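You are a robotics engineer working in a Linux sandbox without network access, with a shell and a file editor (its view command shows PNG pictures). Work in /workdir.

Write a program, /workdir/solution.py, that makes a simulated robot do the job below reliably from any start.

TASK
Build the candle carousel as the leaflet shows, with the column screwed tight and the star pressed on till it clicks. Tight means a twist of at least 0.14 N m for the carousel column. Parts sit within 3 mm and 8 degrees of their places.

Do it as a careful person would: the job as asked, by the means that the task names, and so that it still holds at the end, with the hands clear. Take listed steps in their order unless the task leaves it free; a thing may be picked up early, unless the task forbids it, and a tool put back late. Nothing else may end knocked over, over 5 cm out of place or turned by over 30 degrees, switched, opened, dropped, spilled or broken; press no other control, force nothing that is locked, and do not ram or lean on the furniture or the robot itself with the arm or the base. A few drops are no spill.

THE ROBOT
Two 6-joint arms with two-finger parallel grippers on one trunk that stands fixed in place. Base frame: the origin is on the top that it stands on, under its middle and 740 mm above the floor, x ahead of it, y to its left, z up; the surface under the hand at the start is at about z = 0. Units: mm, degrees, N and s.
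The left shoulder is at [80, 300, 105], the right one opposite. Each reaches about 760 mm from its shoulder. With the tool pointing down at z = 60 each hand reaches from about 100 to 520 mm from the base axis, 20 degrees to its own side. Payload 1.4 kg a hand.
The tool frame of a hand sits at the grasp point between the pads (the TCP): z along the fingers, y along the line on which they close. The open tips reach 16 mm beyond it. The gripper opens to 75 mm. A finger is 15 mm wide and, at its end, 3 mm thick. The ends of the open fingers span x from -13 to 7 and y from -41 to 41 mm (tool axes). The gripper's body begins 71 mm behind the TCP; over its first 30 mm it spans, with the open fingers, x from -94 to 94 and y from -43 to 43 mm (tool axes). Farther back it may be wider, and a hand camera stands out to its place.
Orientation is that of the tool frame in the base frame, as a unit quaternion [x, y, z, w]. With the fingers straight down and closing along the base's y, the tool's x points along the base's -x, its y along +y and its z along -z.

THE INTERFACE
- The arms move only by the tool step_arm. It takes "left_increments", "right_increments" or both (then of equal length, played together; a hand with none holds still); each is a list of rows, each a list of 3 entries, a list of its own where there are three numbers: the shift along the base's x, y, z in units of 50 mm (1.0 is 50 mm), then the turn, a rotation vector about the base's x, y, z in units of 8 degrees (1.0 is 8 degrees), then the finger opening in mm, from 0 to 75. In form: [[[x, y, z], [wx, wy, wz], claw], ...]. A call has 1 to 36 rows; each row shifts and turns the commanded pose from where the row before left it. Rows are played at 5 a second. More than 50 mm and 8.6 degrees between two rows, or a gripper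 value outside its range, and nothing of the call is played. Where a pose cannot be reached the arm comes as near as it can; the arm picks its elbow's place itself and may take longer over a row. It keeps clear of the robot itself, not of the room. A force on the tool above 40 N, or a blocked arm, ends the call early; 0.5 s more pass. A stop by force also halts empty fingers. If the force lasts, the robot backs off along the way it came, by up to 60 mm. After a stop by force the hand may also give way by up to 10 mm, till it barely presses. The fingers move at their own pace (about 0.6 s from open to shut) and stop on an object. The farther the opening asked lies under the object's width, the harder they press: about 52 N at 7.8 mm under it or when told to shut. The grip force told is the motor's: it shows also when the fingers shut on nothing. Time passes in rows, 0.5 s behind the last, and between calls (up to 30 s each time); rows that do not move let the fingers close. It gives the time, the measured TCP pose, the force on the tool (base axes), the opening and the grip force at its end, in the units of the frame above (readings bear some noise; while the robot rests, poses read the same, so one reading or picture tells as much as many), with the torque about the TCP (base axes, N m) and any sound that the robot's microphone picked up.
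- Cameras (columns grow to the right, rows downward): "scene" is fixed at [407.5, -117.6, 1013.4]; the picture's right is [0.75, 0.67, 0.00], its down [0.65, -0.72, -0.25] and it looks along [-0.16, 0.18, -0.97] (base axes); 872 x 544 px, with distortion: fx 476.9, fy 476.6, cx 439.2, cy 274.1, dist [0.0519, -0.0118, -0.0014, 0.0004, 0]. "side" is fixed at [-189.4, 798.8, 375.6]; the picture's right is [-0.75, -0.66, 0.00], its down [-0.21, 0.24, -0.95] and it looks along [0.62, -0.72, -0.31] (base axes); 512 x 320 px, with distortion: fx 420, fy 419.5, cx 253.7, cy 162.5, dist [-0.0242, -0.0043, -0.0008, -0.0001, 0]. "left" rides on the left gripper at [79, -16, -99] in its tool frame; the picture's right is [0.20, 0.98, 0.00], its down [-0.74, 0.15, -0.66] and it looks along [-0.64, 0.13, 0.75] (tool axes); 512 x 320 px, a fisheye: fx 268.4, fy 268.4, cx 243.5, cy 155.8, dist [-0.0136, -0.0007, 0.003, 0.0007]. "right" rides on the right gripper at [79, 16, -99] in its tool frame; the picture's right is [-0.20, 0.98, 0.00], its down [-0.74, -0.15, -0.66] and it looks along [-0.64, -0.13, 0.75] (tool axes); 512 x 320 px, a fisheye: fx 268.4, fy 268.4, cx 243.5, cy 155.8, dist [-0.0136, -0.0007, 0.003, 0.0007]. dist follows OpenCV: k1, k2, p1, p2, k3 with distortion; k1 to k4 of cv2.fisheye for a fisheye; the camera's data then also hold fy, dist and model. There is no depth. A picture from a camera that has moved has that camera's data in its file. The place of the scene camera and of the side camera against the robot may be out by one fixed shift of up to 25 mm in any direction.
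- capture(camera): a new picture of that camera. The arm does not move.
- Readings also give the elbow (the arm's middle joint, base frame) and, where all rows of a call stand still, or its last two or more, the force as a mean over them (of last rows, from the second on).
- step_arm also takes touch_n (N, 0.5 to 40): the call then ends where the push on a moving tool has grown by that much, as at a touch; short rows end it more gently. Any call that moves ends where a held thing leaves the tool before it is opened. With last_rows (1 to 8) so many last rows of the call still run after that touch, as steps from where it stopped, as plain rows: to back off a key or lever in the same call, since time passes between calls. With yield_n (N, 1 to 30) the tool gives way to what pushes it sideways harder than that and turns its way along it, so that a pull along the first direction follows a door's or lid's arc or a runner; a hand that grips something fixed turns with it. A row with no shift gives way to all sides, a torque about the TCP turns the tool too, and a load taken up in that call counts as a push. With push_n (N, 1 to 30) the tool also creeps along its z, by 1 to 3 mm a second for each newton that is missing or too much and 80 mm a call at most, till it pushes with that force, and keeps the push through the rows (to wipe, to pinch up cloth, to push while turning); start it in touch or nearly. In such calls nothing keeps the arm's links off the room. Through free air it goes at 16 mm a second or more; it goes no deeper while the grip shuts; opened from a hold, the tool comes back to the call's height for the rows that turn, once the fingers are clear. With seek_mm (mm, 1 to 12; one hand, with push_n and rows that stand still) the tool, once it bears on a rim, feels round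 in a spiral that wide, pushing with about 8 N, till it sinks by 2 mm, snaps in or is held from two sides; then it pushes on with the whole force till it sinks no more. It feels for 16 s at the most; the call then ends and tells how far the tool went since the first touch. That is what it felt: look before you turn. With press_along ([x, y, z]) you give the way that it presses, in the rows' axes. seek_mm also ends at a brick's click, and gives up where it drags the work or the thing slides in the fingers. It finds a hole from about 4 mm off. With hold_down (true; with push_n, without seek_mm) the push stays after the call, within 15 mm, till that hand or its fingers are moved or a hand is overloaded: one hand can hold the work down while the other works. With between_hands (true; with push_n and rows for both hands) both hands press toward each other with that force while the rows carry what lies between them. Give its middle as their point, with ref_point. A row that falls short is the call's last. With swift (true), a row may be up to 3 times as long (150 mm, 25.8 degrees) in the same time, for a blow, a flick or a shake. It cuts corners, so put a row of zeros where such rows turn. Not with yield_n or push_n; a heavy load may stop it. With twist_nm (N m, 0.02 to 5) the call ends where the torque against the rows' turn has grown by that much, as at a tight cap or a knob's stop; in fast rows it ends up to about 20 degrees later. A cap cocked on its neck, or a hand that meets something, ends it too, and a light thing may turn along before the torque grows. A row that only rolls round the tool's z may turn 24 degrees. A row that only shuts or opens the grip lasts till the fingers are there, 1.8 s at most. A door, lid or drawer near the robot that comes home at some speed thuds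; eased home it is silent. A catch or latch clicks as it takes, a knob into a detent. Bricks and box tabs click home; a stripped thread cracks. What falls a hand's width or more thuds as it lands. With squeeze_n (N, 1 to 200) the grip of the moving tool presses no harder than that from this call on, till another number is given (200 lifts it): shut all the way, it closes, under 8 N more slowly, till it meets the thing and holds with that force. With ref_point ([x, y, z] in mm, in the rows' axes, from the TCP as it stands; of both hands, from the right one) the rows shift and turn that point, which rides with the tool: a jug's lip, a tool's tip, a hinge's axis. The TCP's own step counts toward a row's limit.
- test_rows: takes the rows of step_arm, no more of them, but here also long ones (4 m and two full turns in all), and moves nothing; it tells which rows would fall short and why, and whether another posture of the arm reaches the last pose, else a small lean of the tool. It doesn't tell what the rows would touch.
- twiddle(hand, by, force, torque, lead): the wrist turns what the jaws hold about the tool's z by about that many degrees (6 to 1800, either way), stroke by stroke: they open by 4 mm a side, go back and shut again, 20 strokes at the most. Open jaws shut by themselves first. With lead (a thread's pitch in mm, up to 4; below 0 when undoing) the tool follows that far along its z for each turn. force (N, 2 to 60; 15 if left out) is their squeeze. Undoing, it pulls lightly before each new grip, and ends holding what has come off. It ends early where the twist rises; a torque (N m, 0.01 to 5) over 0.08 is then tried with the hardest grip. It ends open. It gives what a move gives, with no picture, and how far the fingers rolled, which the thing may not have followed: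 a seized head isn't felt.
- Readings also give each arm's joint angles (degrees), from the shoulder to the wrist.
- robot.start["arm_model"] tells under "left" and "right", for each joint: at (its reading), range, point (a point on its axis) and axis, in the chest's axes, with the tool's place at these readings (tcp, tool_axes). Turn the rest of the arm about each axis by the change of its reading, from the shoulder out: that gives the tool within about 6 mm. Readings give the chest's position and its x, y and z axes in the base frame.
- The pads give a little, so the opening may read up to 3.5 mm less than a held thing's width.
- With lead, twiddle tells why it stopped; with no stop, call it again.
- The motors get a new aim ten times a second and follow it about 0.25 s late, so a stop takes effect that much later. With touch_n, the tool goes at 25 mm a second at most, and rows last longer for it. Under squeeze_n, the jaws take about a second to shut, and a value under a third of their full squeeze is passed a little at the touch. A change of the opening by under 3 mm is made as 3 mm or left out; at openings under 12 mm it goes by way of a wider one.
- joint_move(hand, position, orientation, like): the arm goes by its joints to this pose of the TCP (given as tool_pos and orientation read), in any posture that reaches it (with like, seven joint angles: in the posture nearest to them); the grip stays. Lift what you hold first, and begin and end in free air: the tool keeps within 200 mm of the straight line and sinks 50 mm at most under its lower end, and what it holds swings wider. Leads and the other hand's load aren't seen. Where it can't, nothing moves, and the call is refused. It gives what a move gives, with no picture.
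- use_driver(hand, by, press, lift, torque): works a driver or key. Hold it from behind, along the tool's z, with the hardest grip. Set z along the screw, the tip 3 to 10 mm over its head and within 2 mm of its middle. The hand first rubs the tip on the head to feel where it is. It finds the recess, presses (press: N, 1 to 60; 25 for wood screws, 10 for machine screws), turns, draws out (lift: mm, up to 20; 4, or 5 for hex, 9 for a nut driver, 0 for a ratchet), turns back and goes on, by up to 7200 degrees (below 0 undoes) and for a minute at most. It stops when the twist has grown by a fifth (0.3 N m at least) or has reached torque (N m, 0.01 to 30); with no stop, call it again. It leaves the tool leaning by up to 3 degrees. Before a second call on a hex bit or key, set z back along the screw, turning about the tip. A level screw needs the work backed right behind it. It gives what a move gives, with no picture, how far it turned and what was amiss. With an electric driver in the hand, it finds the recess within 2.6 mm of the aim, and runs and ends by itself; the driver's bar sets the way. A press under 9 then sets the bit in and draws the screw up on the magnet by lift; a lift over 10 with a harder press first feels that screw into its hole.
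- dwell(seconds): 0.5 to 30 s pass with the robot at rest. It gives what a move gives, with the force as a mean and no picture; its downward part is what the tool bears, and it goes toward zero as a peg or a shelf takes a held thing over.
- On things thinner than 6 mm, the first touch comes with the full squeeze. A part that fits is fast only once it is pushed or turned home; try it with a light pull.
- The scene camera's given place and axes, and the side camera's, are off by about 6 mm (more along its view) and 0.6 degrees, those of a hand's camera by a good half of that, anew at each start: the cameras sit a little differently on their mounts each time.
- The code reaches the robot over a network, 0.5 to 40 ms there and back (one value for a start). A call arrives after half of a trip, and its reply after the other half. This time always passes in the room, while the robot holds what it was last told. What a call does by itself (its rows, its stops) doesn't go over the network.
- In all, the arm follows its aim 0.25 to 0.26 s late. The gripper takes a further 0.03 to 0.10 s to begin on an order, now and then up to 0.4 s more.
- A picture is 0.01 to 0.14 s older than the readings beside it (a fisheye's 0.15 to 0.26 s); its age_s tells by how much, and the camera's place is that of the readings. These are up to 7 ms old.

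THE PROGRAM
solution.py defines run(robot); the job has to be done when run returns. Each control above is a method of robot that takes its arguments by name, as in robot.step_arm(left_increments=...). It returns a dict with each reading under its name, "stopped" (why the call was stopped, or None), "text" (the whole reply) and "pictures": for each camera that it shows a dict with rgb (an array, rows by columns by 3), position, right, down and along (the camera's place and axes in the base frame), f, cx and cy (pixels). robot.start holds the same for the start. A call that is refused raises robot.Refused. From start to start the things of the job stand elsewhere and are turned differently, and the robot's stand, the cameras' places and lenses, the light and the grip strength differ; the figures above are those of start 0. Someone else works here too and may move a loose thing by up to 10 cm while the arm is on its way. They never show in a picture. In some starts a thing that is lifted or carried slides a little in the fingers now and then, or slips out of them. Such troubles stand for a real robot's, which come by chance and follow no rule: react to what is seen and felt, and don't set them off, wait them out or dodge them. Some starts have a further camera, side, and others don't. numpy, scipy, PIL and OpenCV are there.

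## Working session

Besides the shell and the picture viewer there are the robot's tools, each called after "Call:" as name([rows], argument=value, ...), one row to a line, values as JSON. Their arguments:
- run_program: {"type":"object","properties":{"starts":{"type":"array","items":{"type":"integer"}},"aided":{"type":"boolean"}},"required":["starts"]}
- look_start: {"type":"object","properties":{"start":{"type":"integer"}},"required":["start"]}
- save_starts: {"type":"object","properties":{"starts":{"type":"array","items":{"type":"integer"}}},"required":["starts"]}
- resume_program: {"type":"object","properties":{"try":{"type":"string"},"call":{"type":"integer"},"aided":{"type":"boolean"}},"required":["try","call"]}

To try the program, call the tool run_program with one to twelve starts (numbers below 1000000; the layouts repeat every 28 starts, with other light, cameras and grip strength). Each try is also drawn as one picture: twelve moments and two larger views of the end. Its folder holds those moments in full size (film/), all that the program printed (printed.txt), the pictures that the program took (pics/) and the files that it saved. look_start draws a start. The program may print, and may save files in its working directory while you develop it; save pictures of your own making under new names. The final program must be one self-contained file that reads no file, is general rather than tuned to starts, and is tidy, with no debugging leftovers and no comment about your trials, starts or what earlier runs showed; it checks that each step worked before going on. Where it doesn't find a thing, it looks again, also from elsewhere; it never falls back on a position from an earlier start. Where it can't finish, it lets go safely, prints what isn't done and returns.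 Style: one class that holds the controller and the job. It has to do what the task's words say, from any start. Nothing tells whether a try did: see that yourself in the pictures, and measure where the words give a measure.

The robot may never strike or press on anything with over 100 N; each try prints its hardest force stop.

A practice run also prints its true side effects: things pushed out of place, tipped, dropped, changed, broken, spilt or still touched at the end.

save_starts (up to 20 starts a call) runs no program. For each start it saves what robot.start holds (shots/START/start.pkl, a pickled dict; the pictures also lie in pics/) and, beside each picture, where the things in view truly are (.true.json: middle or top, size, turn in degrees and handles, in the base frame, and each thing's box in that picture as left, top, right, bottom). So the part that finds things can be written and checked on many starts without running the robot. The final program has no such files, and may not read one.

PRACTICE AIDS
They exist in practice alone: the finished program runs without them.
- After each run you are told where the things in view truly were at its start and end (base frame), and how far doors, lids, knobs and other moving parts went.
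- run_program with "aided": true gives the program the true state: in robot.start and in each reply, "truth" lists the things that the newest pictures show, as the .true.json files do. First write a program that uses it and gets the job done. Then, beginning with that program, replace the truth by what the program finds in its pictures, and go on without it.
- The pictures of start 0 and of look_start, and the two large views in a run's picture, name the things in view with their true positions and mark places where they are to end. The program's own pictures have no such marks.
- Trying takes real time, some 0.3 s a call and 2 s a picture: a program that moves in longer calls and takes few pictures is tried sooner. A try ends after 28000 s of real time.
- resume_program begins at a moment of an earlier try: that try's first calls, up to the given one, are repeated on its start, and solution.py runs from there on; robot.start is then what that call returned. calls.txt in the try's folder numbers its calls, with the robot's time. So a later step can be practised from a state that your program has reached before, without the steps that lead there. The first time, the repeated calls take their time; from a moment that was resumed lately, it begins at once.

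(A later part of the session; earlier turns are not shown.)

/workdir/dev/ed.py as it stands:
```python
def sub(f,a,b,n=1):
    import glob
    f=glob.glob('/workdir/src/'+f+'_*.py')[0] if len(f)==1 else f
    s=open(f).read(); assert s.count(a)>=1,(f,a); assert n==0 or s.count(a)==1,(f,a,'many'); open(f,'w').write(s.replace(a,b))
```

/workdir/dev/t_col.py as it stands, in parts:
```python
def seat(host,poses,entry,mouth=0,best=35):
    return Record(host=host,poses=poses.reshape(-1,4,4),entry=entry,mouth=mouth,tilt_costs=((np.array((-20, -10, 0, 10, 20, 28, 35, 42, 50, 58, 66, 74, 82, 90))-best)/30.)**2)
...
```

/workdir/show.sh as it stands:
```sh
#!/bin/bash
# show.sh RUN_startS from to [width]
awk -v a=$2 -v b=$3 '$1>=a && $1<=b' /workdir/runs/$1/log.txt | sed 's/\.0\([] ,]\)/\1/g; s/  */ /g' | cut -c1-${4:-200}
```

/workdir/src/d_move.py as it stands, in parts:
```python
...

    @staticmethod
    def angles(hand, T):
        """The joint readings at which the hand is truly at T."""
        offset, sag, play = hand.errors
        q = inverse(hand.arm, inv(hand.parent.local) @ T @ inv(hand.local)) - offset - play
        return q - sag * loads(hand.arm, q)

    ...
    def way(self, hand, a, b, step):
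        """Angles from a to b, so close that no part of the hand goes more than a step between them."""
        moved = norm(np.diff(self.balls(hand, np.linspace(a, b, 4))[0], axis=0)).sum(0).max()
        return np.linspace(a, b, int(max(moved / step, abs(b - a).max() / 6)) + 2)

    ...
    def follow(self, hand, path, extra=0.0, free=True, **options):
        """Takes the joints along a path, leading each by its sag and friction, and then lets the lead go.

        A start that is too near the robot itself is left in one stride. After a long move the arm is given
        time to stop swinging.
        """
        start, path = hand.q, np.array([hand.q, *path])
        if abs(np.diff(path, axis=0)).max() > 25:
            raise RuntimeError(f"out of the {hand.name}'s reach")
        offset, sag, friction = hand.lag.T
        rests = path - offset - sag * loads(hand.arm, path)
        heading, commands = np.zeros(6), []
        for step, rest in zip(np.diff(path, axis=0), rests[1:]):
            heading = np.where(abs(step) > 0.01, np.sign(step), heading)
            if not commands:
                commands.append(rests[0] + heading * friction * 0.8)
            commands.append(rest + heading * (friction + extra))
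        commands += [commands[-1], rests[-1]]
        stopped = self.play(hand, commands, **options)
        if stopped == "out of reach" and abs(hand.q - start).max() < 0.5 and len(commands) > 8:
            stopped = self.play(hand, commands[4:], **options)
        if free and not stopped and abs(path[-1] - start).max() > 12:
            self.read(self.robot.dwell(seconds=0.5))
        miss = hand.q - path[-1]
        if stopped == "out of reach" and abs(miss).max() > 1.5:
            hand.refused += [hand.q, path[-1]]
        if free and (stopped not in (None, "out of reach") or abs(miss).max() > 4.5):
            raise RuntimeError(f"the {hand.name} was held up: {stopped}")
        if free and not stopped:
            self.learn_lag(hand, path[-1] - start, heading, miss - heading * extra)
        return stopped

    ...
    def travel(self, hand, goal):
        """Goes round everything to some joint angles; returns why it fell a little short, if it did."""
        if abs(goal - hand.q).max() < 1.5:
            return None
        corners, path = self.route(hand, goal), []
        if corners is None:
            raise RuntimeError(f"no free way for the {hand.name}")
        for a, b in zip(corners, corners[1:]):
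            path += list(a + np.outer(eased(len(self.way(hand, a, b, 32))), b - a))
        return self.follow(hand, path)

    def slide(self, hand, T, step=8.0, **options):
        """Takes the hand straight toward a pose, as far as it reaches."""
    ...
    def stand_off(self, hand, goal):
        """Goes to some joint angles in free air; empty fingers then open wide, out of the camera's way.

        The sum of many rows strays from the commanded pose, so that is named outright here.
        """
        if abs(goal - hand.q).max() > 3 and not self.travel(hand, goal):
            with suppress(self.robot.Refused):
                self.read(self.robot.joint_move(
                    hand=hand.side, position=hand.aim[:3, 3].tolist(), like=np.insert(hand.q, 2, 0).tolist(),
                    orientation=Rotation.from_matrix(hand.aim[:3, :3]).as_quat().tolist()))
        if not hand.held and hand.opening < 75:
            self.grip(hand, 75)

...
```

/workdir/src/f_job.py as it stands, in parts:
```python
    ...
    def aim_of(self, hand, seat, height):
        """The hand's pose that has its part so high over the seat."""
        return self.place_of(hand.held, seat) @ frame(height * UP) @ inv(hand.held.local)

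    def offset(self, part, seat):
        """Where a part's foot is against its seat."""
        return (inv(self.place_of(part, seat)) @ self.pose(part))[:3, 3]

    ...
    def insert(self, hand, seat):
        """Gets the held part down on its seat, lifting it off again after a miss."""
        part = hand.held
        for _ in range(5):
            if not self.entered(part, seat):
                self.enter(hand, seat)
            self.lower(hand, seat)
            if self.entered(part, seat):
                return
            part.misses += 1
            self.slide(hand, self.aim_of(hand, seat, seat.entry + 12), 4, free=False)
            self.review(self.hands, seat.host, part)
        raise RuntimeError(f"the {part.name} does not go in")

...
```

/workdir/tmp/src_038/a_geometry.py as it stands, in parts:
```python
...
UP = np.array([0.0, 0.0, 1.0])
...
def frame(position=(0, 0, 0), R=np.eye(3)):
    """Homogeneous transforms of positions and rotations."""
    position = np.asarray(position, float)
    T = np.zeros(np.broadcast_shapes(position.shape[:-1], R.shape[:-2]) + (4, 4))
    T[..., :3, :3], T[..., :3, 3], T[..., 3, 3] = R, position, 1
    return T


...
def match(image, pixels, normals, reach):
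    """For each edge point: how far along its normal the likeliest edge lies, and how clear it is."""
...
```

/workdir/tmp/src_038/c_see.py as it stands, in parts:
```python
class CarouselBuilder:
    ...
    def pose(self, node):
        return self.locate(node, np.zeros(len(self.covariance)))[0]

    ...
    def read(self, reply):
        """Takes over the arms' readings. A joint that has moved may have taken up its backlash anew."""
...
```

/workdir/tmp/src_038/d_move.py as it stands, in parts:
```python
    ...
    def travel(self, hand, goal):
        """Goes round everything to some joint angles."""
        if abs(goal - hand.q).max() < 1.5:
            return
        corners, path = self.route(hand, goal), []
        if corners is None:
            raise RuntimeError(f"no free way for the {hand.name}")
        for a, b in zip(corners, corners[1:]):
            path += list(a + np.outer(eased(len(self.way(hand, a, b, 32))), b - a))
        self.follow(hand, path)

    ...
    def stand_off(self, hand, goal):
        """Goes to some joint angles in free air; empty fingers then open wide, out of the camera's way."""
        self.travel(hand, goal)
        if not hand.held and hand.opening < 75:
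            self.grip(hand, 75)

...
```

```bash
cd /workdir && cat src/a_geometry.py | head -150 && cat src/b_parts.py
```

```text
"""Builds the candle carousel with two soft arms, guided by their cameras.

Every part has an edge model. One Kalman filter holds the poses of the parts, the mounts of the
cameras and the errors of the arms, and every picture updates it. One hand brings a part while the
other watches from the side, so that the part is lined up with its seat before it is lowered.
Units: mm, degrees, N.
"""
import re
from contextlib import suppress
from itertools import product
from types import SimpleNamespace as Record

import cv2
import numpy as np
from scipy.sparse.csgraph import dijkstra
from scipy.spatial import ConvexHull, cKDTree
from scipy.spatial.transform import Rotation

RAD = np.pi / 180
UP = np.array([0.0, 0.0, 1.0])


# ---------------------------------------------------------------- rigid motions

def rot(vector):
    """Rotation matrices of rotation vectors."""
    vector = np.asarray(vector, float) * RAD
    if vector.ndim == 1:
        return cv2.Rodrigues(vector)[0]
    return Rotation.from_rotvec(vector.reshape(-1, 3)).as_matrix().reshape(vector.shape + (3,))


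def rotvec(R):
    return Rotation.from_matrix(R).as_rotvec() / RAD


def frame(position=(0, 0, 0), R=np.eye(3)):
    """Homogeneous transforms of positions and rotations."""
    position = np.asarray(position, float)
    T = np.zeros(np.broadcast_shapes(position.shape[:-1], R.shape[:-2]) + (4, 4))
    T[..., :3, :3], T[..., :3, 3], T[..., 3, 3] = R, position, 1
    return T


def turn(angles, axis=UP):
    """Frames turned about an axis through the origin."""
    return frame(R=rot(np.multiply.outer(np.asarray(angles, float), axis)))


def inv(T):
    R = np.swapaxes(T[..., :3, :3], -1, -2)
    return frame(-(R @ T[..., :3, 3:])[..., 0], R)


def carry(T, points):
    """Points of a frame (or of several), given in its parent."""
    points = np.asarray(points, float)
    moved = np.atleast_2d(points) @ np.swapaxes(T[..., :3, :3], -1, -2) + T[..., None, :3, 3]
    return moved[..., 0, :] if points.ndim == 1 else moved


def nudge(T, change):
    """A frame shifted, and turned about its own origin, in its parent's axes."""
    return frame(T[:3, 3] + change[:3], rot(change[3:]) @ T[:3, :3])


def norm(v):
    return np.linalg.norm(v, axis=-1)


def unit(v):
    return v / np.maximum(norm(v), 1e-9)[..., None]


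def skew(v):
    return np.array([[0, -v[2], v[1]], [v[2], 0, -v[0]], [-v[1], v[0], 0]])


def angle(axis, a, b):
    """The angle from a to b about an axis."""
    return np.arctan2(np.cross(a, b) @ axis, np.sum(a * b, -1) - (a @ axis) * (b @ axis)) / RAD


def swing(a, b):
    """The least rotation that turns the direction a into b."""
    normal = np.cross(a, b)
    return rot(unit(normal) * np.arctan2(norm(normal), a @ b) / RAD)


def wrap(angles, period=360):
    return (angles + period / 2) % period - period / 2


def spread(counts):
    """For items cut into so many pieces: each piece's item and its place in it, from 0 to 1."""
    counts = np.maximum(counts, 1).astype(int)
    item = np.repeat(np.arange(len(counts)), counts)
    return item, (np.arange(len(item)) - (np.cumsum(counts) - counts)[item] + 0.5) / counts[item]


def eased(count):
    """So many steps from 0 up to 1, with a gentle start and end."""
    t = np.linspace(0, 1, count + 1)[1:]
    return t - np.sin(2 * np.pi * t) / 9


def grid(*axes):
    """Every combination of the values, one in each row."""
    return np.stack(np.meshgrid(*axes, indexing="ij"), -1).reshape(-1, len(axes)).astype(float)


# ---------------------------------------------------------------- shapes and their edges

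def shape(lathes=(), plates=(), blocks=(), lines=()):
    """A body of upright turned profiles (x, y, [(r, z), ...]) and plates (outline, thickness).

    Blocks (clouds of corners) only hide what is behind them, and lines (a, b) are only seen.
    """
    cones, rings, skin = [], [], []
    lines, blocks = [(a, b, (0, 0, 0)) for a, b in lines], list(blocks)
    for x, y, profile in lathes:
        P = np.array(profile, float)
        normals = unit(np.diff(P, axis=0))[:, ::-1] * [1, -1]
        cones += [[x, y, *a, *b, *n] for a, b, n in zip(P, P[1:], normals)]
        corners = unit(np.vstack([normals[:1], normals]) + np.vstack([normals, normals[-1:]]))
        rings += [[x, y, *p, *n] for p, n in zip(P, corners) if p[0] > 0]
        i, t = spread(norm(np.diff(P, axis=0)) / 7 + 0.5)
        r, z = np.vstack([P, P[i] + t[:, None] * (P[i + 1] - P[i])]).T
        i, t = spread(r + 3)
        skin.append(np.c_[x + r[i] * np.cos(2 * np.pi * t), y + r[i] * np.sin(2 * np.pi * t), z[i]])
    for outline, thick in plates:
        P, thick = np.array(outline, float), np.array(thick, float)
        middle = P.mean(0)
        for a, b in zip(P, np.roll(P, -1, 0)):
            out = unit(np.cross(b - a, thick))
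            out *= np.sign(out @ (a - middle))
            lines.append((a + thick, b + thick, unit(out + unit(thick))))
            if norm(thick) > 2:
                lines += [(a, b, unit(out - unit(thick))), (a, a + thick, unit(a - middle))]
            corners = np.array([a, b, middle] if len(P) == 10 else P)
            if len(P) == 10 or (a == P[0]).all():
                blocks.append(np.vstack([corners, corners + thick]))
    lines = np.array(lines, float).reshape(-1, 3, 3)
    i, t = spread(norm(lines[:, 1] - lines[:, 0]) / 7 + 1)
    skin = np.vstack(skin + [lines[:, 0], lines[i, 0] + t[:, None] * (lines[i, 1] - lines[i, 0])])
    bounds = np.vstack([skin] + blocks)
    middle = (bounds.min(0) + bounds.max(0)) / 2
    return Record(cones=np.reshape(cones, (-1, 8)), rings=np.reshape(rings, (-1, 6)), lines=lines,
                  hulls=[np.unique(ConvexHull(b).equations.round(5), axis=0) for b in blocks],
                  skin=skin, middle=middle, radius=norm(bounds - middle).max())

# ---------------------------------------------------------------- the hand

FINGER_EDGES = (((5.2, 0.42, 16.37), (6.44, 2.53, 14.89), (6.67, 7.37, -12.56), (6.74, 24.85, -54.47),
                 (6.51, 24.97, -61.84), (6.1, 4.5, -61.61)),
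                ((4.98, 0.56, 16.05), (6.5, 2.47, 14.92), (6.24, 7.46, -11.51), (6.06, 23.16, -48.85),
                 (4.49, 24.98, -62.42)))
FINGER_BACKS = (((-9.49, 0.07, 13.43), (-53.83, 2.3, -45)), ((-6.83, 0.3, 14.69), (-56.31, 2.09, -45)))
FINGER_BALLS = np.array([(x, y, z, r) for xs, y, z, r in (
    ((3, -4), 1.5, 12.5, 3.8), ((1.5, -10), 2.5, 3, 5.5), ((0, -10, -20), 3.5, -8, 7), ((-2, -16, -31), 6, -22, 9),
    ((-4, -24, -44), 9, -38, 12), ((-7, -30, -52, -72), 12, -60, 15), ((-87,), 12, -65, 13)) for x in xs])
PALM_BALLS = np.array([(x, y, -88, 24) for x in (-74, -44, -14) for y in (-27, 0, 27)]
                      + [(-87, y, -68, 10) for y in (-18, -6, 6, 18)] + [(-3, y, -74, 12) for y in (-18, 0, 18)]
                      + [(-44, 0, -125, 35), (-44, 0, -166, 36)])
CAMERA_BALLS = np.array([(82, 16, -102, 14), (58, 14, -106, 8), (38, 12, -108, 8), (18, 10, -110, 8)])
MOUNTS = {"left": frame((79, -16.25, -99.7), rot((-34.33, -27.97, 74.69))),
          "right": frame((78.8, 16.25, -98.8), rot((-29.51, -36.21, 96.8)))}
PAD = np.array([0.0, 0.0, 12.0])
FRICTION = np.array([0.3, 0.75, 0.65, 0.6, 0.4, 0.4])
STIFFNESS = np.array([1.4, 1.4, 1.4, 0.175, 0.175, 0.175])  # N m a degree
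SCATTER = np.array([0.15, 0.22, 0.28, 0.22, 0.16, 0.16])
BACKLASH = np.array([0.17, 0.09, 0.1, 0.12, 0.15, 0.15])


def gripper(side, opening):
    """The fingers and the palm, with the edges that the hand's own camera sees of them."""
    lines, blocks = [], [grid((-94, 8), (-48, 48), (-61, -101)), grid((-76, -12), (-32, 32), (-101, -200))]
    for sign, edge, back in zip((side, -side), FINGER_EDGES, FINGER_BACKS):
        def placed(points):
            return (np.array(points) + (0, opening / 2, 0)) * (1, sign, 1)
        lines += zip(placed(edge), placed(edge[1:]))
        if sign != side or opening > 44:
            lines += zip(placed([edge[0], back[0]]), placed(back))
        waist = grid((7.5, -31), (-0.7, 8.5), (-12,))
        blocks += [placed(np.vstack([waist, grid((7.5, -9.5), (-0.7, 3.5), (17,))])),
                   placed(np.vstack([waist, grid((7.5, -82), (0, 26), (-72,)), grid((7.5, -62), (26,), (-50,))]))]
    return shape(blocks=blocks, lines=lines)


def pointing(azimuth, tilt):
    """The tool pointing down, then tilted forward, then turned to an azimuth."""
    return turn(azimuth) @ turn(180 - np.asarray(tilt), (0, 1, 0))


# ---------------------------------------------------------------- the things

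def polar(radius, bearing):
    return radius * np.cos(bearing * RAD), radius * np.sin(bearing * RAD)


def tube(outer, height):
    """The profile of a sleeve that fits the rod."""
    return 0, 0, [(4.3, 0), (outer, 0), (outer, height), (4.3, height), (4.3, 0)]


def slab(x, y, thick):
    """A flat plate with these half sides."""
    return [(-x, -y, 0), (x, -y, 0), (x, y, 0), (-x, y, 0)], (0, 0, thick)


def vane(bearing):
    """One slanted plate of the wheel."""
    R = rot((0, 0, bearing)) @ rot((25, 0, 0))
    corners = np.array([(9, -3, 0), (56, -13, 0), (62, 0, 0), (56, 13, 0), (9, 3, 0)])
    return corners @ R.T + (0, 0, 6.6), 0.8 * R[:, 2]


def kind(paint, body, period=15, hold=None, width=None, rests=(0,)):
    """A kind of thing.

    period: the turn after which it looks the same (15 for round things); hold: the lowest height that a
    finger may take; width: between the pads; rests: the tilts in which it can lie, the likeliest first.
    """
    return Record(paint=paint, body=body, period=period, hold=hold, width=width, rests=rests)


def unspun(kind, T, like):
    """The pose T of a thing, turned about its own axis as near to another pose as its symmetry allows."""
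    spin = angle(T[:3, 2], T[:3, 0], like[:3, 0])
    return T @ turn(spin if kind.period == 15 else spin - wrap(spin, kind.period))


CUPS = [polar(62, bearing) for bearing in (45, 135, 225, 315)]
STAR_POINTS = [polar(7.6 if k % 2 else 17.3, 36 * k) for k in range(10)]
STAR = shape([(0, 0, [(4, 0), (9, 0), (9, 14), (3.6, 23), (0, 23)])],
             [([(x, -2.2, 30.7 + z) for z, x in STAR_POINTS], (0, 4.4, 0))])
MAT = [(np.sign(x) * 376 + x, np.sign(y) * 126 + y, 0)
       for x, y in (polar(24, corner + part) for corner in (0, 90, 180, 270) for part in (1, 30, 60, 89))]
CLEAR, FAINT = 0.4, 0.3  # shares of a thing's edges that are seen where it is
FAR_RATINGS = {"star": 1.8, "yoke": 1.55}  # what these thin parts must score in the scene picture
DITHER = 1.3 * np.array([(0, 0), (0, 0), (-1, 0), (1, 0), (0, 1), (0, -1),
                         (-2, 0), (2, 0), (-1, 1), (-1, -1), (1, 1), (1, -1)])  # aims beside a seat, miss by miss
HOLES = (-66, -22, 22, 66)
NOWHERE = frame((0, 0, -9000))
KINDS = {
    "mat": kind("blue", shape(plates=[(np.add(MAT, (0, 0, 7.5)), (0, 0, 0.5))]), 180),
    "dish": kind("brass", shape(
        [(0, 0, [(0, 0), (79.6, 0), (86.1, 13.2), (82.9, 13.2), (79, 8.1), (18, 8.1), (15, 14.1), (3.9, 14.1),
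                 (3.9, 25), (2.9, 26), (0, 26)])]
        + [(x, y, [(11.4, 8.2), (11.4, 26.2), (9.6, 26.2), (8, 23.9), (8, 8.1)]) for x, y in CUPS]), 90),
    "leaflet": kind("paper", shape(
        plates=[([(-210, -96, 0), (210, -96, 0), (210, 59, 265), (-210, 59, 265)], (0, -0.5, 0.3))]), 360),
    "rack": kind("brass", shape(
        [(x, 0, [(14, 4.4), (14, 20), (9.8, 20), (9.8, 4.4)]) for x in HOLES], [slab(85, 24, 4.4)]), 180),
    "candle": kind("red", shape(
        [(0, 0, [(0, 0), (7.5, 0), (7.5, 68), (2.5, 76), (0, 76)])]), hold=46, width=15, rests=(0, 90)),
    "wheel": kind("brass", shape([tube(10, 24)], [vane(45 * k) for k in range(8)]), 45, hold=12, width=20),
    "yoke": kind("brass", shape(
        [tube(11, 20)]
        + [(x, 0, [(4.7, 3.1), (4.7, 17.7), (2.1, 17.7), (2.1, 27.7), (0.8, 29), (0, 29)]) for x in (-50, 50)],
        [slab(56, 6, 3.1)]), 180, hold=6.5, width=22, rests=(0, 90)),
    "column": kind("brass", shape(
        [(0, 0, [(0, 0), (14, 0), (14, 14), (7.7, 22.7), (7.7, 49.7), (12.5, 56.3), (12.5, 87.5), (8.7, 95.6),
                 (8.7, 100), (3.8, 100), (3.8, 176.3), (2.2, 178), (0, 178)])]), hold=72, width=25, rests=(0, 91)),
    "star": kind("brass", STAR, 180, hold=-6, width=18, rests=(100, 0)),
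    "star by its faces": kind("brass", STAR, 180, hold=25.5, width=6, rests=(100, 0)),
    "bell": kind("silver", shape(
        [(0, 0, [(0, 0), (19, 0), (15.2, 9.5), (7, 14), (7, 24), (2.5, 24), (2.5, 5)])]),
        hold=15, width=14, rests=(0, 117)),
    "collar": kind("green", shape([tube(9, 22)]), hold=7, width=18, rests=(0, 90)),
}
TILTS = np.array([-114.0, -102, -90, -78, -66, -20, -10, 0, 10, 20, 28, 35, 42, 50, 58, 66, 74, 82, 90, 98, 106, 114])


def grips(kind, askew=0):
    """Tool poses in a part's frame, with the pads on its axis, by tilt and by azimuth.

    Pads that close askew to the axis swing the part into line with them.
    """
    drop = np.maximum(6.5 * np.sin(TILTS * RAD), -7.5 * np.sin(TILTS * RAD)) + 4 * np.cos(TILTS * RAD)
    return (frame(np.outer(kind.hold + drop, UP))[:, None] @ turn(np.arange(0, 360, 15)) @ turn(askew, (1, 0, 0))
            @ pointing(0, TILTS[:, None]) @ frame(-PAD))


def fitting(kind, askew=0):
    """Which grips have room for the hand round the part, and let the fingers shut on its hold alone."""
    finger = FINGER_BALLS + (0, kind.width / 2 + 9, 0, 0)
    balls = np.vstack([finger, finger * (1, -1, 1, 1), PALM_BALLS])
    room = (cKDTree(kind.body.skin).query(carry(grips(kind, askew), balls[:, :3]))[0] - balls[:, 3]).min(-1)
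    x, y, z = np.moveaxis(carry(inv(grips(kind)), kind.body.skin), -1, 0)
    caught = (abs(abs(y) - kind.width / 2 - 5.7) < 5) & (z < 16) & (x < 6.5) & (x > 0.78 * z - 20)
    return (room > 1.5) & ~caught.any(-1)


def seat_on(host, poses, entry, mouth=0.0, tilts=(-20, 25, 90), costs=0.0):
    """Where a part belongs on its host: any of some poses, each at a cost.

    entry: how far it is lowered from the first touch; mouth: how high in the part that touch is;
    tilts: the least, the best and the greatest of the hand.
    """
    poses = np.reshape(poses, (-1, 4, 4))
    tilt_costs = np.where((TILTS >= tilts[0]) & (TILTS <= tilts[2]), ((TILTS - tilts[1]) / 35) ** 2, np.inf)
    return Record(host=host, poses=poses, costs=costs + np.zeros(len(poses)), tilt_costs=tilt_costs,
                  entry=entry, mouth=mouth, above=entry + mouth + 13)
```

```bash
cd /workdir && cat src/c_see.py | head -120; cat mk.sh final.sh; cat dev/ed.py; ls dev
```

```text
class CarouselBuilder:
    """The controller and the job."""

    def __init__(self, robot):
        self.robot = robot
        self.covariance = np.zeros((0, 0))
        self.things, self.fastened = [], []
        self.clicks, self.worker, self.troubles, self.dice = 0, None, [], np.random.default_rng(0)
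        self.hands = self.left, self.right = self.add_hand("left"), self.add_hand("right")
        self.read(robot.start)
        for hand in self.hands:
            hand.aim = forward(hand.arm, hand.q)[0]
        picture = robot.start["pictures"]["scene"]
        u, _, v = np.linalg.svd(np.transpose([picture["right"], picture["down"], picture["along"]]))
        self.scene = self.add_node("scene", None, frame(picture["position"], u @ v), (15, 15, 15, 0.6, 0.6, 0.6))
        self.mat, self.dish, self.leaflet, self.rack = map(self.add_thing, ("mat", "dish", "leaflet", "rack"))
        self.candles = [self.add_thing("candle", self.rack, frame((x, 0, 4.6))) for x in HOLES]
        self.wheel, self.yoke, self.star, self.collar, *self.bells, self.column = map(
            self.add_thing, ("wheel", "yoke", "star", "collar", "bell", "bell", "column"))

    # ------------------------------------------------------------ what is believed

    def add_states(self, spreads):
        """Adds uncertain numbers to the filter and returns their slots."""
        count = len(self.covariance)
        self.covariance = np.pad(self.covariance, (0, len(spreads)))
        slots = np.arange(count, len(self.covariance))
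        self.covariance[slots, slots] = np.square(spreads)
        return slots

    def add_node(self, name, parent, local, spreads, kind=None):
        """A frame that hangs on a parent frame, with an uncertain pose."""
        return Record(name=name, parent=parent, local=local, slots=self.add_states(spreads), kind=kind, arm=None)

    def add_hand(self, name):
        """An arm: its base and tool frames, and its joints' offsets, sag and backlash are uncertain."""
        start = self.robot.start
        arm = arm_from(start["arm_model"][name], np.array(start["chest position"]))
        base = self.add_node(name + " base", None, np.eye(4), np.ones(6))
        self.loosen(base, (3, 3, 3, 0.4, 0.4, 0.4), arm.points[0], afresh=True)
        hand = self.add_node(name + " hand", base, np.eye(4), (1, 1, 1, 1, 1, 1))
        hand.arm, hand.side, hand.sign = arm, name, np.sign(arm.points[0, 1])
        hand.errors = np.zeros((3, 6))
        hand.error_slots = self.add_states(np.r_[np.repeat((1.4, 2.8), 3), np.full(6, 0.25), BACKLASH])
        hand.eye = self.add_node(name, hand, MOUNTS[name], (4, 4, 4, 0.35, 0.35, 0.35))
        hand.lag = np.c_[np.zeros((6, 2)), FRICTION]
        hand.lag_doubt = np.tile(np.diag(np.square((0.5, 0.15, 0.15))), (6, 1, 1))
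        hand.q, hand.held, hand.opening, hand.refused = None, None, 75.0, []
        return hand

    def add_thing(self, kind, parent=None, local=NOWHERE):
        """A thing in the room. It is lost while its place is not known; its seat is where it is to be mounted."""
        number = sum(thing.kind is KINDS[kind] for thing in self.things)
        name = f"{kind} {number + 1}" if number else kind
        thing = self.add_node(name, parent, local, (1, 1, 0.3, 1, 1, 1), KINDS[kind])
        thing.lost, thing.seat, thing.attempts, thing.misses = parent is None, None, 0, 0
        self.things.append(thing)
        return thing

    def loosen(self, node, spreads, pivot=None, afresh=False):
        """Adds to the uncertainty of a node's pose, turning about a pivot in its parent's frame."""
        lever = np.eye(6)
        if pivot is not None:
            lever[:3, 3:] = skew(pivot - node.local[:3, 3]) * RAD
        if afresh:
            self.covariance[node.slots] = self.covariance[:, node.slots] = 0
        self.covariance[np.ix_(node.slots, node.slots)] += lever * np.square(spreads) @ lever.T

    def locate(self, node, change):
        """A node's pose after a change of the state, and the twist that each state gives it."""
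        if node is None:
            return np.eye(4), np.zeros((6, len(change)))
        T, twists = self.locate(node.parent, change)
        if node.arm:
            offset, sag, play = node.errors + change[node.error_slots].reshape(3, 6)
            tool, points, axes = forward(node.arm, node.q + offset + sag * node.loads + play)
            axes = axes @ T[:3, :3].T
            joints = np.vstack([np.cross(carry(T, points), axes).T * RAD, axes.T])
            twists[:, node.error_slots] = np.hstack([joints, joints * node.loads, joints])
            T = T @ tool
        R = T[:3, :3]
        T = T @ nudge(node.local, change[node.slots])
        twists[:3, node.slots[:3]] = twists[3:, node.slots[3:]] = R
        twists[:3, node.slots[3:]] = skew(T[:3, 3]) @ R * RAD
        return T, twists

    def pose(self, node):
        return self.locate(node, np.zeros(len(self.covariance)))[0]

    def middle(self, thing):
        return carry(self.pose(thing), thing.kind.body.middle)

    def attach(self, thing, parent, pose):
        thing.parent, thing.local = parent, inv(self.pose(parent)) @ pose

    def rides_on(self, thing, node):
        return thing is not None and (thing is node or self.rides_on(thing.parent, node))

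    def read(self, reply):
        """Takes over the arms' readings. A joint that has moved may have taken up its backlash anew."""
        for hand in self.hands:
            q = np.delete(reply[hand.side + "_joint angles"], 2)
            tool = forward(hand.arm, q)[0]
            R = Rotation.from_quat(reply[hand.side + "_orientation"]).as_matrix()
            miss = np.r_[reply[hand.side + "_tool_pos"] - tool[:3, 3], rotvec(R @ tool[:3, :3].T)]
            J = jacobian(hand.arm, q, tool[:3, 3])
            q = q + np.linalg.solve(J.T @ J + 3 * np.eye(6), J.T @ miss)
            if hand.q is not None:
                kept, slots = np.exp(-abs(q - hand.q) / 1.0), hand.error_slots[12:]
                hand.errors[2] *= kept
                self.covariance[slots] *= kept[:, None]
                self.covariance[:, slots] *= kept
                self.covariance[slots, slots] += (1 - kept ** 2) * BACKLASH ** 2
            hand.q, hand.loads = q, loads(hand.arm, q)
            hand.gap, hand.force = reply[hand.side + "_opening"], np.array(reply[hand.side + "_contact_force"])
            hand.torque = np.array(reply[hand.side + "_torque"])
        return reply

    # ------------------------------------------------------------ seeing
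#!/bin/bash
cd /workdir; cat src/[a-f]_*.py dev/devhooks.py dev/$1.py > solution.py; python -m py_compile solution.py
#!/bin/bash
cd /workdir; cat src/[a-f]_*.py > solution.py; python -m py_compile solution.py
def sub(f,a,b,n=1):
    import glob
    f=glob.glob('/workdir/src/'+f+'_*.py')[0] if len(f)==1 else f
    s=open(f).read(); assert s.count(a)>=1,(f,a); assert n==0 or s.count(a)==1,(f,a,'many'); open(f,'w').write(s.replace(a,b))
__pycache__
bench.py
cand.py
dbench.py
devhooks.py
e1.py
e2.py
e3.py
e4.py
e5.py
ed.py
fake.py
fitfinger.py
fitshape.py
geo0.py
hbench.py
kin.py
lib0.py
lib1.py
lying.py
m.py
off.py
plans.py
plot.py
sheet.py
t_all.py
t_body.py
t_col.py
t_data.py
t_drop.py
t_probe.py
t_res.py
t_screw.py
t_seek.py
t_star.py
t_sur.py
t_sync.py
t_tmp.py
vis0.py
```

```bash
cd /workdir && cp -r src tmp/src_040 && cat > tmp/e1.py <<'EOF'
exec(open('dev/ed.py').read())
sub('d','''        if free and not stopped and abs(path[-1] - start).max() > 12:
            self.read(self.robot.dwell(seconds=0.5))
''','''        if free and not stopped and (abs(path[-1] - start).max() > 12 or abs(path[-1] - hand.q).max() > 3):
            self.settle(hand)
''')
sub('d','''        A start that is too near the robot itself is left in one stride. After a long move the arm is given
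        time to stop swinging.
''','''        A start that is too near the robot itself is left in one stride.
''')
sub('d','''    @staticmethod
    def learn_lag(''','''    def settle(self, hand):
        """Lets the arm stop swinging, and names its commanded pose outright: the sum of many rows strays."""
        try:
            self.read(self.robot.joint_move(
                hand=hand.side, position=hand.aim[:3, 3].tolist(), like=np.insert(hand.q, 2, 0).tolist(),
                orientation=Rotation.from_matrix(hand.aim[:3, :3]).as_quat().tolist()))
        except self.robot.Refused:
            self.read(self.robot.dwell(seconds=0.5))

    @staticmethod
    def learn_lag(''')
sub('d','''        """Goes to some joint angles in free air; empty fingers then open wide, out of the camera's way.

        The sum of many rows strays from the commanded pose, so that is named outright here.
        """
        if abs(goal - hand.q).max() > 3 and not self.travel(hand, goal):
            with suppress(self.robot.Refused):
                self.read(self.robot.joint_move(
                    hand=hand.side, position=hand.aim[:3, 3].tolist(), like=np.insert(hand.q, 2, 0).tolist(),
                    orientation=Rotation.from_matrix(hand.aim[:3, :3]).as_quat().tolist()))
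''','''        """Goes to some joint angles in free air; empty fingers then open wide, out of the camera's way."""
        if abs(goal - hand.q).max() > 3:
            self.travel(hand, goal)
''')
sub('d','''        """Goes round everything to some joint angles; returns why it fell a little short, if it did."""
        if abs(goal - hand.q).max() < 1.5:
            return None
''','''        """Goes round everything to some joint angles."""
        if abs(goal - hand.q).max() < 1.5:
            return
''')
sub('d','''        return self.follow(hand, path)

    def slide''','''        self.follow(hand, path)

    def slide''')
sub('f','''            self.slide(hand, self.aim_of(hand, seat, seat.entry + 12), 4, free=False)
''','''            rise = max(seat.entry + 12 - self.offset(part, seat)[2], 8)
            self.slide(hand, frame(rise * UP) @ self.pose(hand), 4, free=False)
''')
EOF
python tmp/e1.py; grep -n "travel(" src/*.py | grep -v "^src/d_move.py.*def"; sed -n 1,200p dev/devhooks.py; sed -n 150,363p src/a_geometry.py | grep -n "def " 
```

```text
src/d_move.py:295:            self.travel(hand, goal)
src/e_find.py:210:                self.travel(hand, folds[np.argmax(seen)])
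src/f_job.py:89:        self.travel(hand, self.angles(hand, self.pose(part) @ grip @ self.drawn_back()))
src/f_job.py:147:        self.travel(hand, self.angles(hand, frame(30 * UP) @ stop @ inv(part.local)))
src/f_job.py:210:                self.travel(hand, self.angles(hand, tools[np.argmin(costs - back / 40)]))
src/f_job.py:214:        self.travel(hand, self.angles(hand, frame(seat.above * UP) @ self.pose(seat.host) @ chosen @ inv(part.local)))

# ================= development only =================
import os, pickle, time, traceback, sys
np.set_printoptions(precision=2, suppress=True, linewidth=200)
TRUE = {'carousel dish':'dish','carousel column':'column','chime bell':'bell','carousel collar':'collar','bell yoke':'yoke','vane wheel':'wheel','top star':'star','short red candle':'candle','candle rack':'rack','blue prep board':'mat','carousel leaflet':'leaflet'}
class Spy:
    def __init__(s, robot, dev): s.r=robot; s.start=robot.start; s.dev=dev; s.Refused=robot.Refused; s.n=0; s.truth=robot.start.get('truth'); s.time=0
    def __getattr__(s, name):
        f=getattr(s.r,name)
        def call(**kw):
            rep=f(**kw); s.n+=1; s.last=rep; s.time=rep.get('time',s.time)
            if rep.get('truth'): s.truth=rep['truth']
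            if name!='capture':
                odd=[l for l in rep['text'].split('\n') if l and not l.startswith(('time','left_','right_','chest','truth')) and 'allow a turn' not in l]
                if odd or rep['stopped']: s.dev.log('  reply',[l.replace('; the commanded pose is now the measured one','') for l in odd] or rep['stopped'])
            return rep
        return call
class Dev(CarouselBuilder):
    def __init__(s, robot):
        s.f=open('log.txt','w'); s.depth=0; s.shots=0; os.makedirs('ov',exist_ok=True); s.views=None
        super().__init__(Spy(robot,s))
    def log(s,*a):
        print(f'{s.robot.n:4d} {time.process_time():5.0f}',' '*s.depth,*a,file=s.f,flush=True)
    def true(s,*names):
        return [(t['name'].split()[-1],t['centre'],t['yaw'],t['tilt']) for t in s.robot.truth or [] if TRUE.get(t['name']) in names]
    def seed(s, noise=0):
        used=[]
        for t in sorted(s.robot.start['truth'],key=lambda t:t['name']!='blue prep board'):
            if t['name'] not in TRUE or TRUE[t['name']]=='candle': continue
            k=TRUE[t['name']]; R=rot([0,0,t['yaw']])
            if k=='star' or t['tilt']>60: R=R@rot([t['tilt'],0,0])
            elif t['tilt']>2:
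                M=s.pose(s.mat); c=carry(inv(M),t['centre']); i=np.argmax(abs(c[:2])-(400,150)); out=M[:3,i]*np.sign(c[i])
                if k=='yoke' and t['tilt']<10: out=R[:,0]*np.sign(R[:,0]@out)
                R=rot(np.cross(UP,out)*t['tilt'])@R
            T=frame(np.array(t['centre'])-R[:,2]*t['size'][2]/2,R)
            th=[x for x in s.things if x.kind is KINDS[k] and x.lost][0]; th.lost=False; s.lay(th,T)
    def view(s,eye,picture=None):
        v=super().view(eye,picture); v.n=s.robot.n; return v
    def refine(s,views,nodes,*a,**k):
        fit=super().refine(views,nodes,*a,**k); fit.views=views; fit.nodes=nodes; s.fits.append(fit) if hasattr(s,'fits') else None; return fit
    def draw(s,views,tag=''):
        for v in views:
            z=2; im=cv2.resize(v.picture['rgb'][:,:,::-1],None,fx=z,fy=z,interpolation=cv2.INTER_CUBIC); cam=s.pose(v.eye); sc=s.screens(v,np.zeros(len(s.covariance)))
            for n in s.things+([v.eye.parent] if tag=='f' else []):
                P,_=s.edges(v,cam,n,s.pose(n),sc,4)
                for u in project(v.picture,carry(inv(cam),P)): cv2.circle(im,tuple(np.round(((u+.5)*z-.5)*8).astype(int).tolist()),6,(255,0,255) if n.parent not in s.hands else (0,255,0),-1,cv2.LINE_AA,3)
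            cv2.imwrite(f'ov/{v.n:04d}{v.eye.name[0]}.jpg',im if v.eye.name=='scene' else im[::-1,::-1],[1,85])
    def calibrate_eye(s,hand):
        s.fits=[]; super().calibrate_eye(hand); s.draw(s.fits[-1].views,'f')
        s.log('eye',hand.side,np.array([f.scores[hand.name] for f in s.fits]),hand.eye.local[:3,3]-MOUNTS[hand.side][:3,3])
    def trim(s,hand,goal,point,weights,tries=8):
        e=lambda: weights@jacobian(hand.arm,hand.q,carry(forward(hand.arm,hand.q)[0],point))@(goal-hand.q)
        e0=e(); n=s.robot.n; r=super().trim(hand,goal,point,weights,tries); s.log('trim',e0.round(1),'->',e().round(1) if r else '',s.robot.n-n); return r
    def tell(s,part):
        seat=part.seat; M=inv(s.place_of(part,seat))@s.pose(part); s.log('offset',M[:3,3].round(1),'rot',rotvec(M[:3,:3]).round(1),'F',part.parent.force if part.parent in s.hands else '',s.true(part.name.split()[0])[:2] if part.kind is not KINDS['candle'] else '')
    def snap(s,op,views,*things):
        if not hasattr(s.robot.r,'capture'): return
        os.makedirs('st',exist_ok=True); k=0
        while os.path.exists(name:=f"st/{s.robot.n:04d}_{k}_{op}_{things[-1].name.replace(' ','')}.pkl"): k+=1
        s.dump(name,dict(op=op,views=[(v.eye,v.picture,None if v.open.all() else v.open) for v in views],things=things,truth=s.robot.truth))
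    def hunt(s,view,thing):
        s.snap('hunt',[view],thing); s.fits=[]; r=super().hunt(view,thing); s.draw([view])
        s.log('hunt',thing.name,view.eye.name,r,np.array([f.scores[thing.name] for f in s.fits]).reshape(-1,4).max(1),s.where(thing)); return r
    def where(s,thing):
        T=s.pose(thing); c=carry(T,thing.kind.body.middle); tr=s.true(thing.name.split()[0])
        return f'{c.round()} yaw {np.degrees(np.arctan2(T[1,0],T[0,0])):.0f} tilt {np.degrees(np.arccos(T[2,2])):.0f}'+(f' TRUE {min(tr,key=lambda t:norm(c-t[1]))[1:]}' if tr else '')
    def recover(s,views,thing,doubt=12):
        if thing is s.column and thing.parent is s.dish:
            r=super().recover(views,thing,doubt); s.log('recover column via dish',r); return r
        s.snap('recover',views,thing); s.fits=[]; T=s.pose(thing); r=super().recover(views,thing,doubt); s.draw(views); M=inv(T)@s.pose(thing)
        s.log('recover',thing.name,r,np.array([f.scores[thing.name] for f in s.fits]),int(s.fits[0].counts[thing.name]),'moved',M[:3,3].round(1),rotvec(M[:3,:3]).round(1)); return r
    def observe(s,views,*wanted):
        s.snap('observe',views,*wanted); s.fits=[]; r=super().observe(views,*wanted); f=s.fits[0]; s.draw(views)
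        s.log('look',' '.join(f"{n}:{f.scores[n]:.2f}/{int(f.counts[n])}" for n in f.scores if f.counts[n] and (n in [w.name for w in wanted] or f.scores[n]<.4)),f'sur {f.surprise:.0f}',*(['AMISS']+[t.name for t in r] if r else []))
        if wanted[-1].seat and s.offset(wanted[-1],wanted[-1].seat)[:2].__abs__().max()<15 and wanted[-1].parent is not None and len(wanted)>1: s.tell(wanted[-1])
        return r
    def complete(s,part):
        if s.fault(part): s.checkpoint(part.name.replace(' ','')+f'_{part.attempts}')
        return super().complete(part)
    def plan(s,part,seat):
        h,g,stop=super().plan(part,seat); s.log('plan',part.name,h.side,'tilt',round(np.degrees(np.arccos(-g[2,2]))*np.sign(-g[2,0])),'stop',None if stop is None else (stop[:3,3].round(),stop[:3,2].round(1))); return h,g,stop
    def take_over(s,hand,part):
        try: super().take_over(hand,part)
        finally: s.log('grip',part.name,'gap',hand.gap,'pad in part',carry(inv(part.local),PAD).round(1))
def traced(name):
    f=getattr(Dev,name)
    def g(s,*a,**k):
        s.log('>',name,*[x.name for x in a if hasattr(x,'name')]); s.depth+=1
        try: return f(s,*a,**k)
        except Exception as e:
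            if not getattr(e,'told',0): s.log('!!',repr(e),'' if isinstance(e,RuntimeError) else traceback.format_exc()[-900:]); e.told=1
            raise
        finally: s.depth-=1
    setattr(Dev,name,g)
for n in 'pick put_down come_over enter lower release calibrate_arm screw click mount find overview back_off lift inspect survey'.split():
    if hasattr(Dev,n): traced(n)
def logged_follow(s,hand,path,extra=0.0,free=True,**k):
    q0=hand.q.copy(); fr=hand.lag.copy()
    try: return CarouselBuilder.follow(s,hand,path,extra,free,**k)
    finally:
        if getattr(s,'moves',None) is None: s.moves=open('moves.txt','w')
        print(s.robot.n,hand.side[0],len(path),'want',np.array(path[-1])-q0,'miss',hand.q-path[-1],'b',fr[:,0]+fr[:,1]*hand.loads,'f',fr[:,2],'ex',np.max(extra),file=s.moves,flush=True)
Dev.follow=logged_follow
def checkpoint(s,tag,**kw):
    if not hasattr(s.robot.r,'capture'): return
    s.dump(f'state_{tag}.pkl',kw); s.log('CHECKPOINT',tag,'call',s.robot.n)
def dump(s,name,kw):
    names={id(v):k for k,v in KINDS.items()}
    class P(pickle.Pickler):
        def persistent_id(self,o): return names.get(id(o))
    with open(name,'wb') as f: P(f).dump(({k:v for k,v in s.__dict__.items() if k not in('robot','f','moves','fits','views','survey','checkpoint')},kw,s.robot.n))
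def restore(robot,path):
    class U(pickle.Unpickler):
        def persistent_load(self,k): return KINDS[k]
    s=Dev.__new__(Dev); d,kw,n=U(open(path,'rb')).load(); s.__dict__.update(dict(clicks=0,worker=None,dice=np.random.default_rng(0)),**d); s.troubles=s.troubles if isinstance(d.get('troubles'),list) else []; [t.__dict__.setdefault('misses',0) for t in s.things]; s.f=open('log.txt','w'); os.makedirs('ov',exist_ok=True); s.robot=Spy(robot,s); s.robot.n=n; s.depth=0
    return s,kw
Dev.checkpoint=checkpoint; Dev.dump=dump
def logged_route(s,hand,goal):
    r=CarouselBuilder.route(s,hand,goal)
    if r is None: s.log('ROUTE',hand.q.round(),goal.round(),s.clearance(hand,np.array([hand.q,goal]),s.surroundings(hand),load=s.load(hand)),s.pose(hand)[:3,3].round(),s.pose(s.other(hand))[:3,3].round())
    return r
Dev.route=logged_route
def logged_circle(s,hand,column,by,down=0.0,**k):
    r=CarouselBuilder.circle(s,hand,column,by,down,**k)
    if down: s.log('circle',round(by),'Tz',hand.torque[2],'z',round(column.local[2,3],1),[t[2] for t in s.true('column','dish')])
    return r
Dev.circle=logged_circle
4:def hidden(body, eye, points):
33:def outline(body, eye, step):
62:def project(picture, points):
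81:def inside(picture, pixels, border=4):
85:def match(image, pixels, normals, reach):
102:def edge_maps(image):
114:def paints(rgb):
130:def sample(image, pixels, beyond):
136:def peaks(ratings, places, count, apart):
147:def chain(arm, q):
157:def forward(arm, q):
165:def inverse(arm, T):
169:    def turned(joint, angles, v):
189:def jacobian(arm, q, point):
195:def loads(arm, q):
204:def arm_from(model, chest):
```

```bash
cd /workdir && head -c 1500 runs/040_start112/moves.txt; echo; ./show.sh 040_start112 100 135 170
```

```text
2 l 4 want [  0. -18.   0.   0.   0.   0.] miss [-0.    0.32  0.08 -0.13  0.01 -0.  ] b [0. 0. 0. 0. 0. 0.] f [0.3  0.75 0.65 0.6  0.4  0.4 ] ex 0.0
4 l 10 want [-15.5  -49.29  23.64  -9.28   0.69  -0.6 ] miss [-0.97  0.12 -0.2   0.19 -0.84 -0.59] b [-0.    0.05  0.03 -0.05  0.   -0.  ] f [0.3  0.76 0.65 0.6  0.4  0.4 ] ex 0.0
11 r 4 want [  0. -18.   0.   0.   0.   0.] miss [ 0.1  -0.08  0.45 -0.56  0.1   0.09] b [0. 0. 0. 0. 0. 0.] f [0.3  0.75 0.65 0.6  0.4  0.4 ] ex 0.0
13 r 10 want [-15.66 -50.02  25.97 -11.01   0.48  -0.67] miss [ 0.29 -0.53  0.03  0.45  0.6   0.2 ] b [ 0.04 -0.01  0.18 -0.22  0.04  0.04] f [0.3  0.75 0.65 0.6  0.4  0.4 ] ex 0.0
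20 l 17 want [-84.7   29.89   0.17 -30.2    0.29   0.1 ] miss [ 0.98 -0.14  0.98 -0.09  0.92  0.31] b [-0.85  0.27 -0.18  0.11 -0.73 -0.52] f [0.24 0.76 0.66 0.61 0.45 0.36] ex 0.0
22 r 17 want [-85.26  30.42  -0.03 -30.41  -0.33  -0.19] miss [-0.59  0.72  0.28 -0.13 -1.1  -0.71] b [ 0.3  -0.25  0.21  0.16  0.57  0.21] f [0.32 0.72 0.65 0.62 0.36 0.41] ex 0.0
25 l 22 want [124.02 -29.84  -0.88  30.08  -0.9   -0.3 ] miss [ 0.52 -0.47  0.13  0.01  0.98  0.92] b [-0.06  0.07 -0.15  0.05 -0.73 -0.4 ] f [0.27 0.79 0.66 0.61 0.45 0.36] ex 0.0
27 r 17 want [ 85.6  -30.7   -0.26  30.14   1.11   0.68] miss [ 0.11 -0.   -0.72 -0.29  0.09 -0.22] b [-0.18 -0.09  0.32  0.07 -0.18  0.21] f [0.3  0.6  0.65 0.62 0.13 0.41] ex 0.0
30 l 8 want [-40.43   0.45  -0.19   0.06  -0.97  -0.91] miss [ 0.21  0.64 -0.31  0.29  0.29  0.69] b [ 0.3  -0.25 -0
 101 62 trim [ 2. 0.7 -1.7 0.2 0.1 0. ] -> [0. 0.1 0.4 0.1 0.1 0.3] 2
 102 63 look column:0.58/346 sur 3
 103 63 grip column gap 25.5 pad in part [ 0.5 0.3 79.4]
 103 63 > lift right hand
 105 63 look column:0.60/317 sur 1
 105 63 > come_over right hand
 108 63 look column:0.62/316 sur 4
 113 64 look dish:0.66/1910 column:0.58/442 sur 11
 115 64 > enter right hand
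 117 65 recover column True [0.63 0.62 0.63 0.63] 476 moved [-0.3 -0.1 -0.9] [-0.1 0.2 0. ]
 117 66 look dish:0.69/1076 column:0.63/478 sur 2
 117 66 offset [-2.4 -4.7 18. ] rot [-0.7 1. 0. ] F [ 0. -1.3 -2. ] [('column', [336, 171, 133], -63, 1)]
 120 66 trim [ 1.2 9.3 -1.5 1.3 -0.7 -0. ] -> [-0.8 -0.2 -0.8 0.7 -0.5 -0.5] 3
 122 66 look dish:0.67/1050 column:0.63/479 sur 2
 122 66 offset [ 1.7 0.6 16.4] rot [-0.2 0.4 0. ] F [-0.5 -0.7 -3. ] [('column', [337, 176, 131], -62, 0)]
 122 66 trim [-0.7 -0. -0.8 0.8 -0.5 -0. ] -> 0
 125 66 look dish:0.68/1217 column:0.62/487 sur 4
 125 66 offset [ 0.1 -0.2 0.2] rot [-0.1 0.1 0. ] F [-2.1 -3.3 -2.5] [('column', [336, 175, 115], -60, 0)]
 125 66 > lower right hand
 128 67 look dish:0.67/1212 column:0.63/486 sur 2
 128 67 offset [ 0.2 -0.3 0.2] rot [-0.1 -0. -0. ] F [-1.2 -1.6 0.2] [('column', [336, 175, 115], -60, 0)]
 128 67 > screw right hand column
 133 68 recover dish True [0.71 0.71 0.71 0.71] 1111 moved [-0.1 0.2 0. ] [0. 0. 0.2]
 133 68 look dish:0.71/1110 column:0.64/531 sur 2
 133 68 offset [ 0. -0. 0.] rot [ 0. -0. 0.] F [('column', [336, 175, 115], -60, 0)]
 135 68 trim [-3.9 -3.6 -4.2 -0.1 1.1 0. ] -> [-0.5 -0.4 -0. 0.6 0.1 0.1] 2
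```

```bash
cd /workdir && python - <<'EOF'
import re,glob,numpy as np
big=[]
allv=[]
for f in sorted(glob.glob('runs/0[34][0-9]_start*/moves.txt')):
    if not ('038' in f or '040' in f): continue
    for l in open(f):
        m=re.match(r'(\d+) (\w) (\d+) want \[(.*?)\]',l)
        if m and m[3]=='2':
            v=np.array(m[4].split(),float); allv.append(abs(v).max())
            if abs(v).max()>7: big.append((f[5:17],m[1],v.round()))
allv=np.array(allv); print(len(allv),np.percentile(allv,[50,90,99,99.9]))
for b in big: print(b)
EOF
sed -n 296,363p src/a_geometry.py
```

```text
1801 [ 0.72  2.8   5.84 12.53]
('038_start112', '215', array([ 1.,  0., -5.,  2., 10.,  5.]))
('038_start112', '263', array([ 0.,  0., -5.,  3.,  9.,  4.]))
('038_start112', '315', array([ 0.,  0., -4.,  3.,  7.,  2.]))
('038_start112', '372', array([ 0.,  0., -4., 10., -7.,  3.]))
('038_start115', '304', array([-1., -0., -3.,  8., -6.,  2.]))
('038_start136', '218', array([ 2.,  0., -5.,  4., 10.,  2.]))
('038_start136', '241', array([ 1.,  0., -6.,  6., 12.,  2.]))
('038_start136', '264', array([ 1.,  0., -4.,  5., 10.,  1.]))
('038_start136', '286', array([ 1.,  0., -4.,  5.,  8.,  1.]))
('040_start134', '226', array([ 4., -1., -4.,  2., 14.,  3.]))
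('040_start137', '819', array([  0.,  11.,  -7., -17.,  -2.,  -9.]))
def chain(arm, q):
    """How far each of the six links has moved from its place at zero angles."""
    q = np.asarray(q, float)[..., None, None] * RAD
    R = np.eye(3) + np.sin(q) * arm.skews + (1 - np.cos(q)) * arm.skews @ arm.skews
    links = frame(arm.points - (R @ arm.points[..., None])[..., 0], R)
    for i in range(1, 6):
        links[..., i, :, :] = links[..., i - 1, :, :] @ links[..., i, :, :]
    return links


def forward(arm, q):
    """The tool's pose, and a point on each joint's axis and its direction."""
    links = chain(arm, q)
    R = links[..., :3, :3]
    return (links[..., 5, :, :] @ arm.tool, (R @ arm.points[..., None])[..., 0] + links[..., :3, 3],
            (R @ arm.axes[..., None])[..., 0])


def inverse(arm, T):
    """The joint angles of tool poses, elbow up; the elbow's is out of range where they are too far."""
    P, A = arm.points, arm.axes

    def turned(joint, angles, v):
        return (rot(angles[..., None] * A[joint]) @ v[..., None])[..., 0]

    centre = P[5] + A[5] * ((P[4] - P[5]) @ A[5])
    motion = T @ inv(arm.tool)
    wrist = carry(motion, centre) - P[0]
    q0 = angle(A[0], np.array([1.0, 0, 0]), wrist)
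    roll = turned(0, -q0, motion[..., :3, :3] @ A[5])
    q4 = np.arccos(np.clip(roll @ A[5], -1, 1)) / RAD
    pitch = angle(A[1], turned(4, q4, A[5]), roll)
    span = turned(0, -q0, wrist) + P[0] - P[1] - turned(1, pitch, centre - P[3])
    upper, lower = P[2] - P[1], P[3] - P[2]
    cosine = (norm(span) ** 2 - upper @ upper - lower @ lower) / (2 * norm(upper) * norm(lower))
    q2 = np.arccos(np.clip(cosine, -1, 1)) / RAD - angle(A[1], upper, lower)
    q1 = angle(A[1], upper + turned(2, q2, lower), span)
    across = turned(4, -q4, turned(1, -pitch, turned(0, -q0, motion[..., :3, :3] @ A[4])))
    return np.stack([q0, q1, np.where(cosine < 0.95, q2, -90), wrap(pitch - q1 - q2), q4,
                     angle(A[5], A[4], across)], -1)


def jacobian(arm, q, point):
    """How a point riding with the tool shifts and turns for one degree of each joint."""
    _, points, axes = forward(arm, q)
    return np.vstack([np.cross(axes, point - points).T * RAD, axes.T])


def loads(arm, q):
    """Roughly the torques (N m) that the arm's weight puts on its joints."""
    tool, points, axes = forward(arm, q)
    masses = ((1, 1.3, points[..., 1:3, :].mean(-2)), (2, 1.0, points[..., 2:4, :].mean(-2)),
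              (3, 0.5, points[..., 4, :]), (5, 0.9, carry(tool, (-40, 0, -110))))
    return sum((np.arange(6) <= link) * np.sum(np.cross(UP, at[..., None, :] - points) * axes, -1) * mass / 102
               for link, mass, at in masses)


def arm_from(model, chest):
    """An arm's geometry at zero angles, in the base frame."""
    real = [0, 1, 3, 4, 5, 6]
    u, _, v = np.linalg.svd(np.transpose(model["tool_axes"]))
    axes = unit(np.array(model["axis"])[real])
    arm = Record(points=np.array(model["point"])[real] + chest, axes=axes,
                 skews=np.array([skew(a) for a in axes]), tool=frame(np.add(model["tcp"], chest), u @ v))
    tool, points, axes = forward(arm, -np.array(model["at"])[real])
    return Record(points=points, axes=axes, skews=np.array([skew(a) for a in axes]), tool=tool,
                  limits=np.minimum(np.array(model["range"], float)[real].T, (180, 180, 154, 180, 180, 180)))
```

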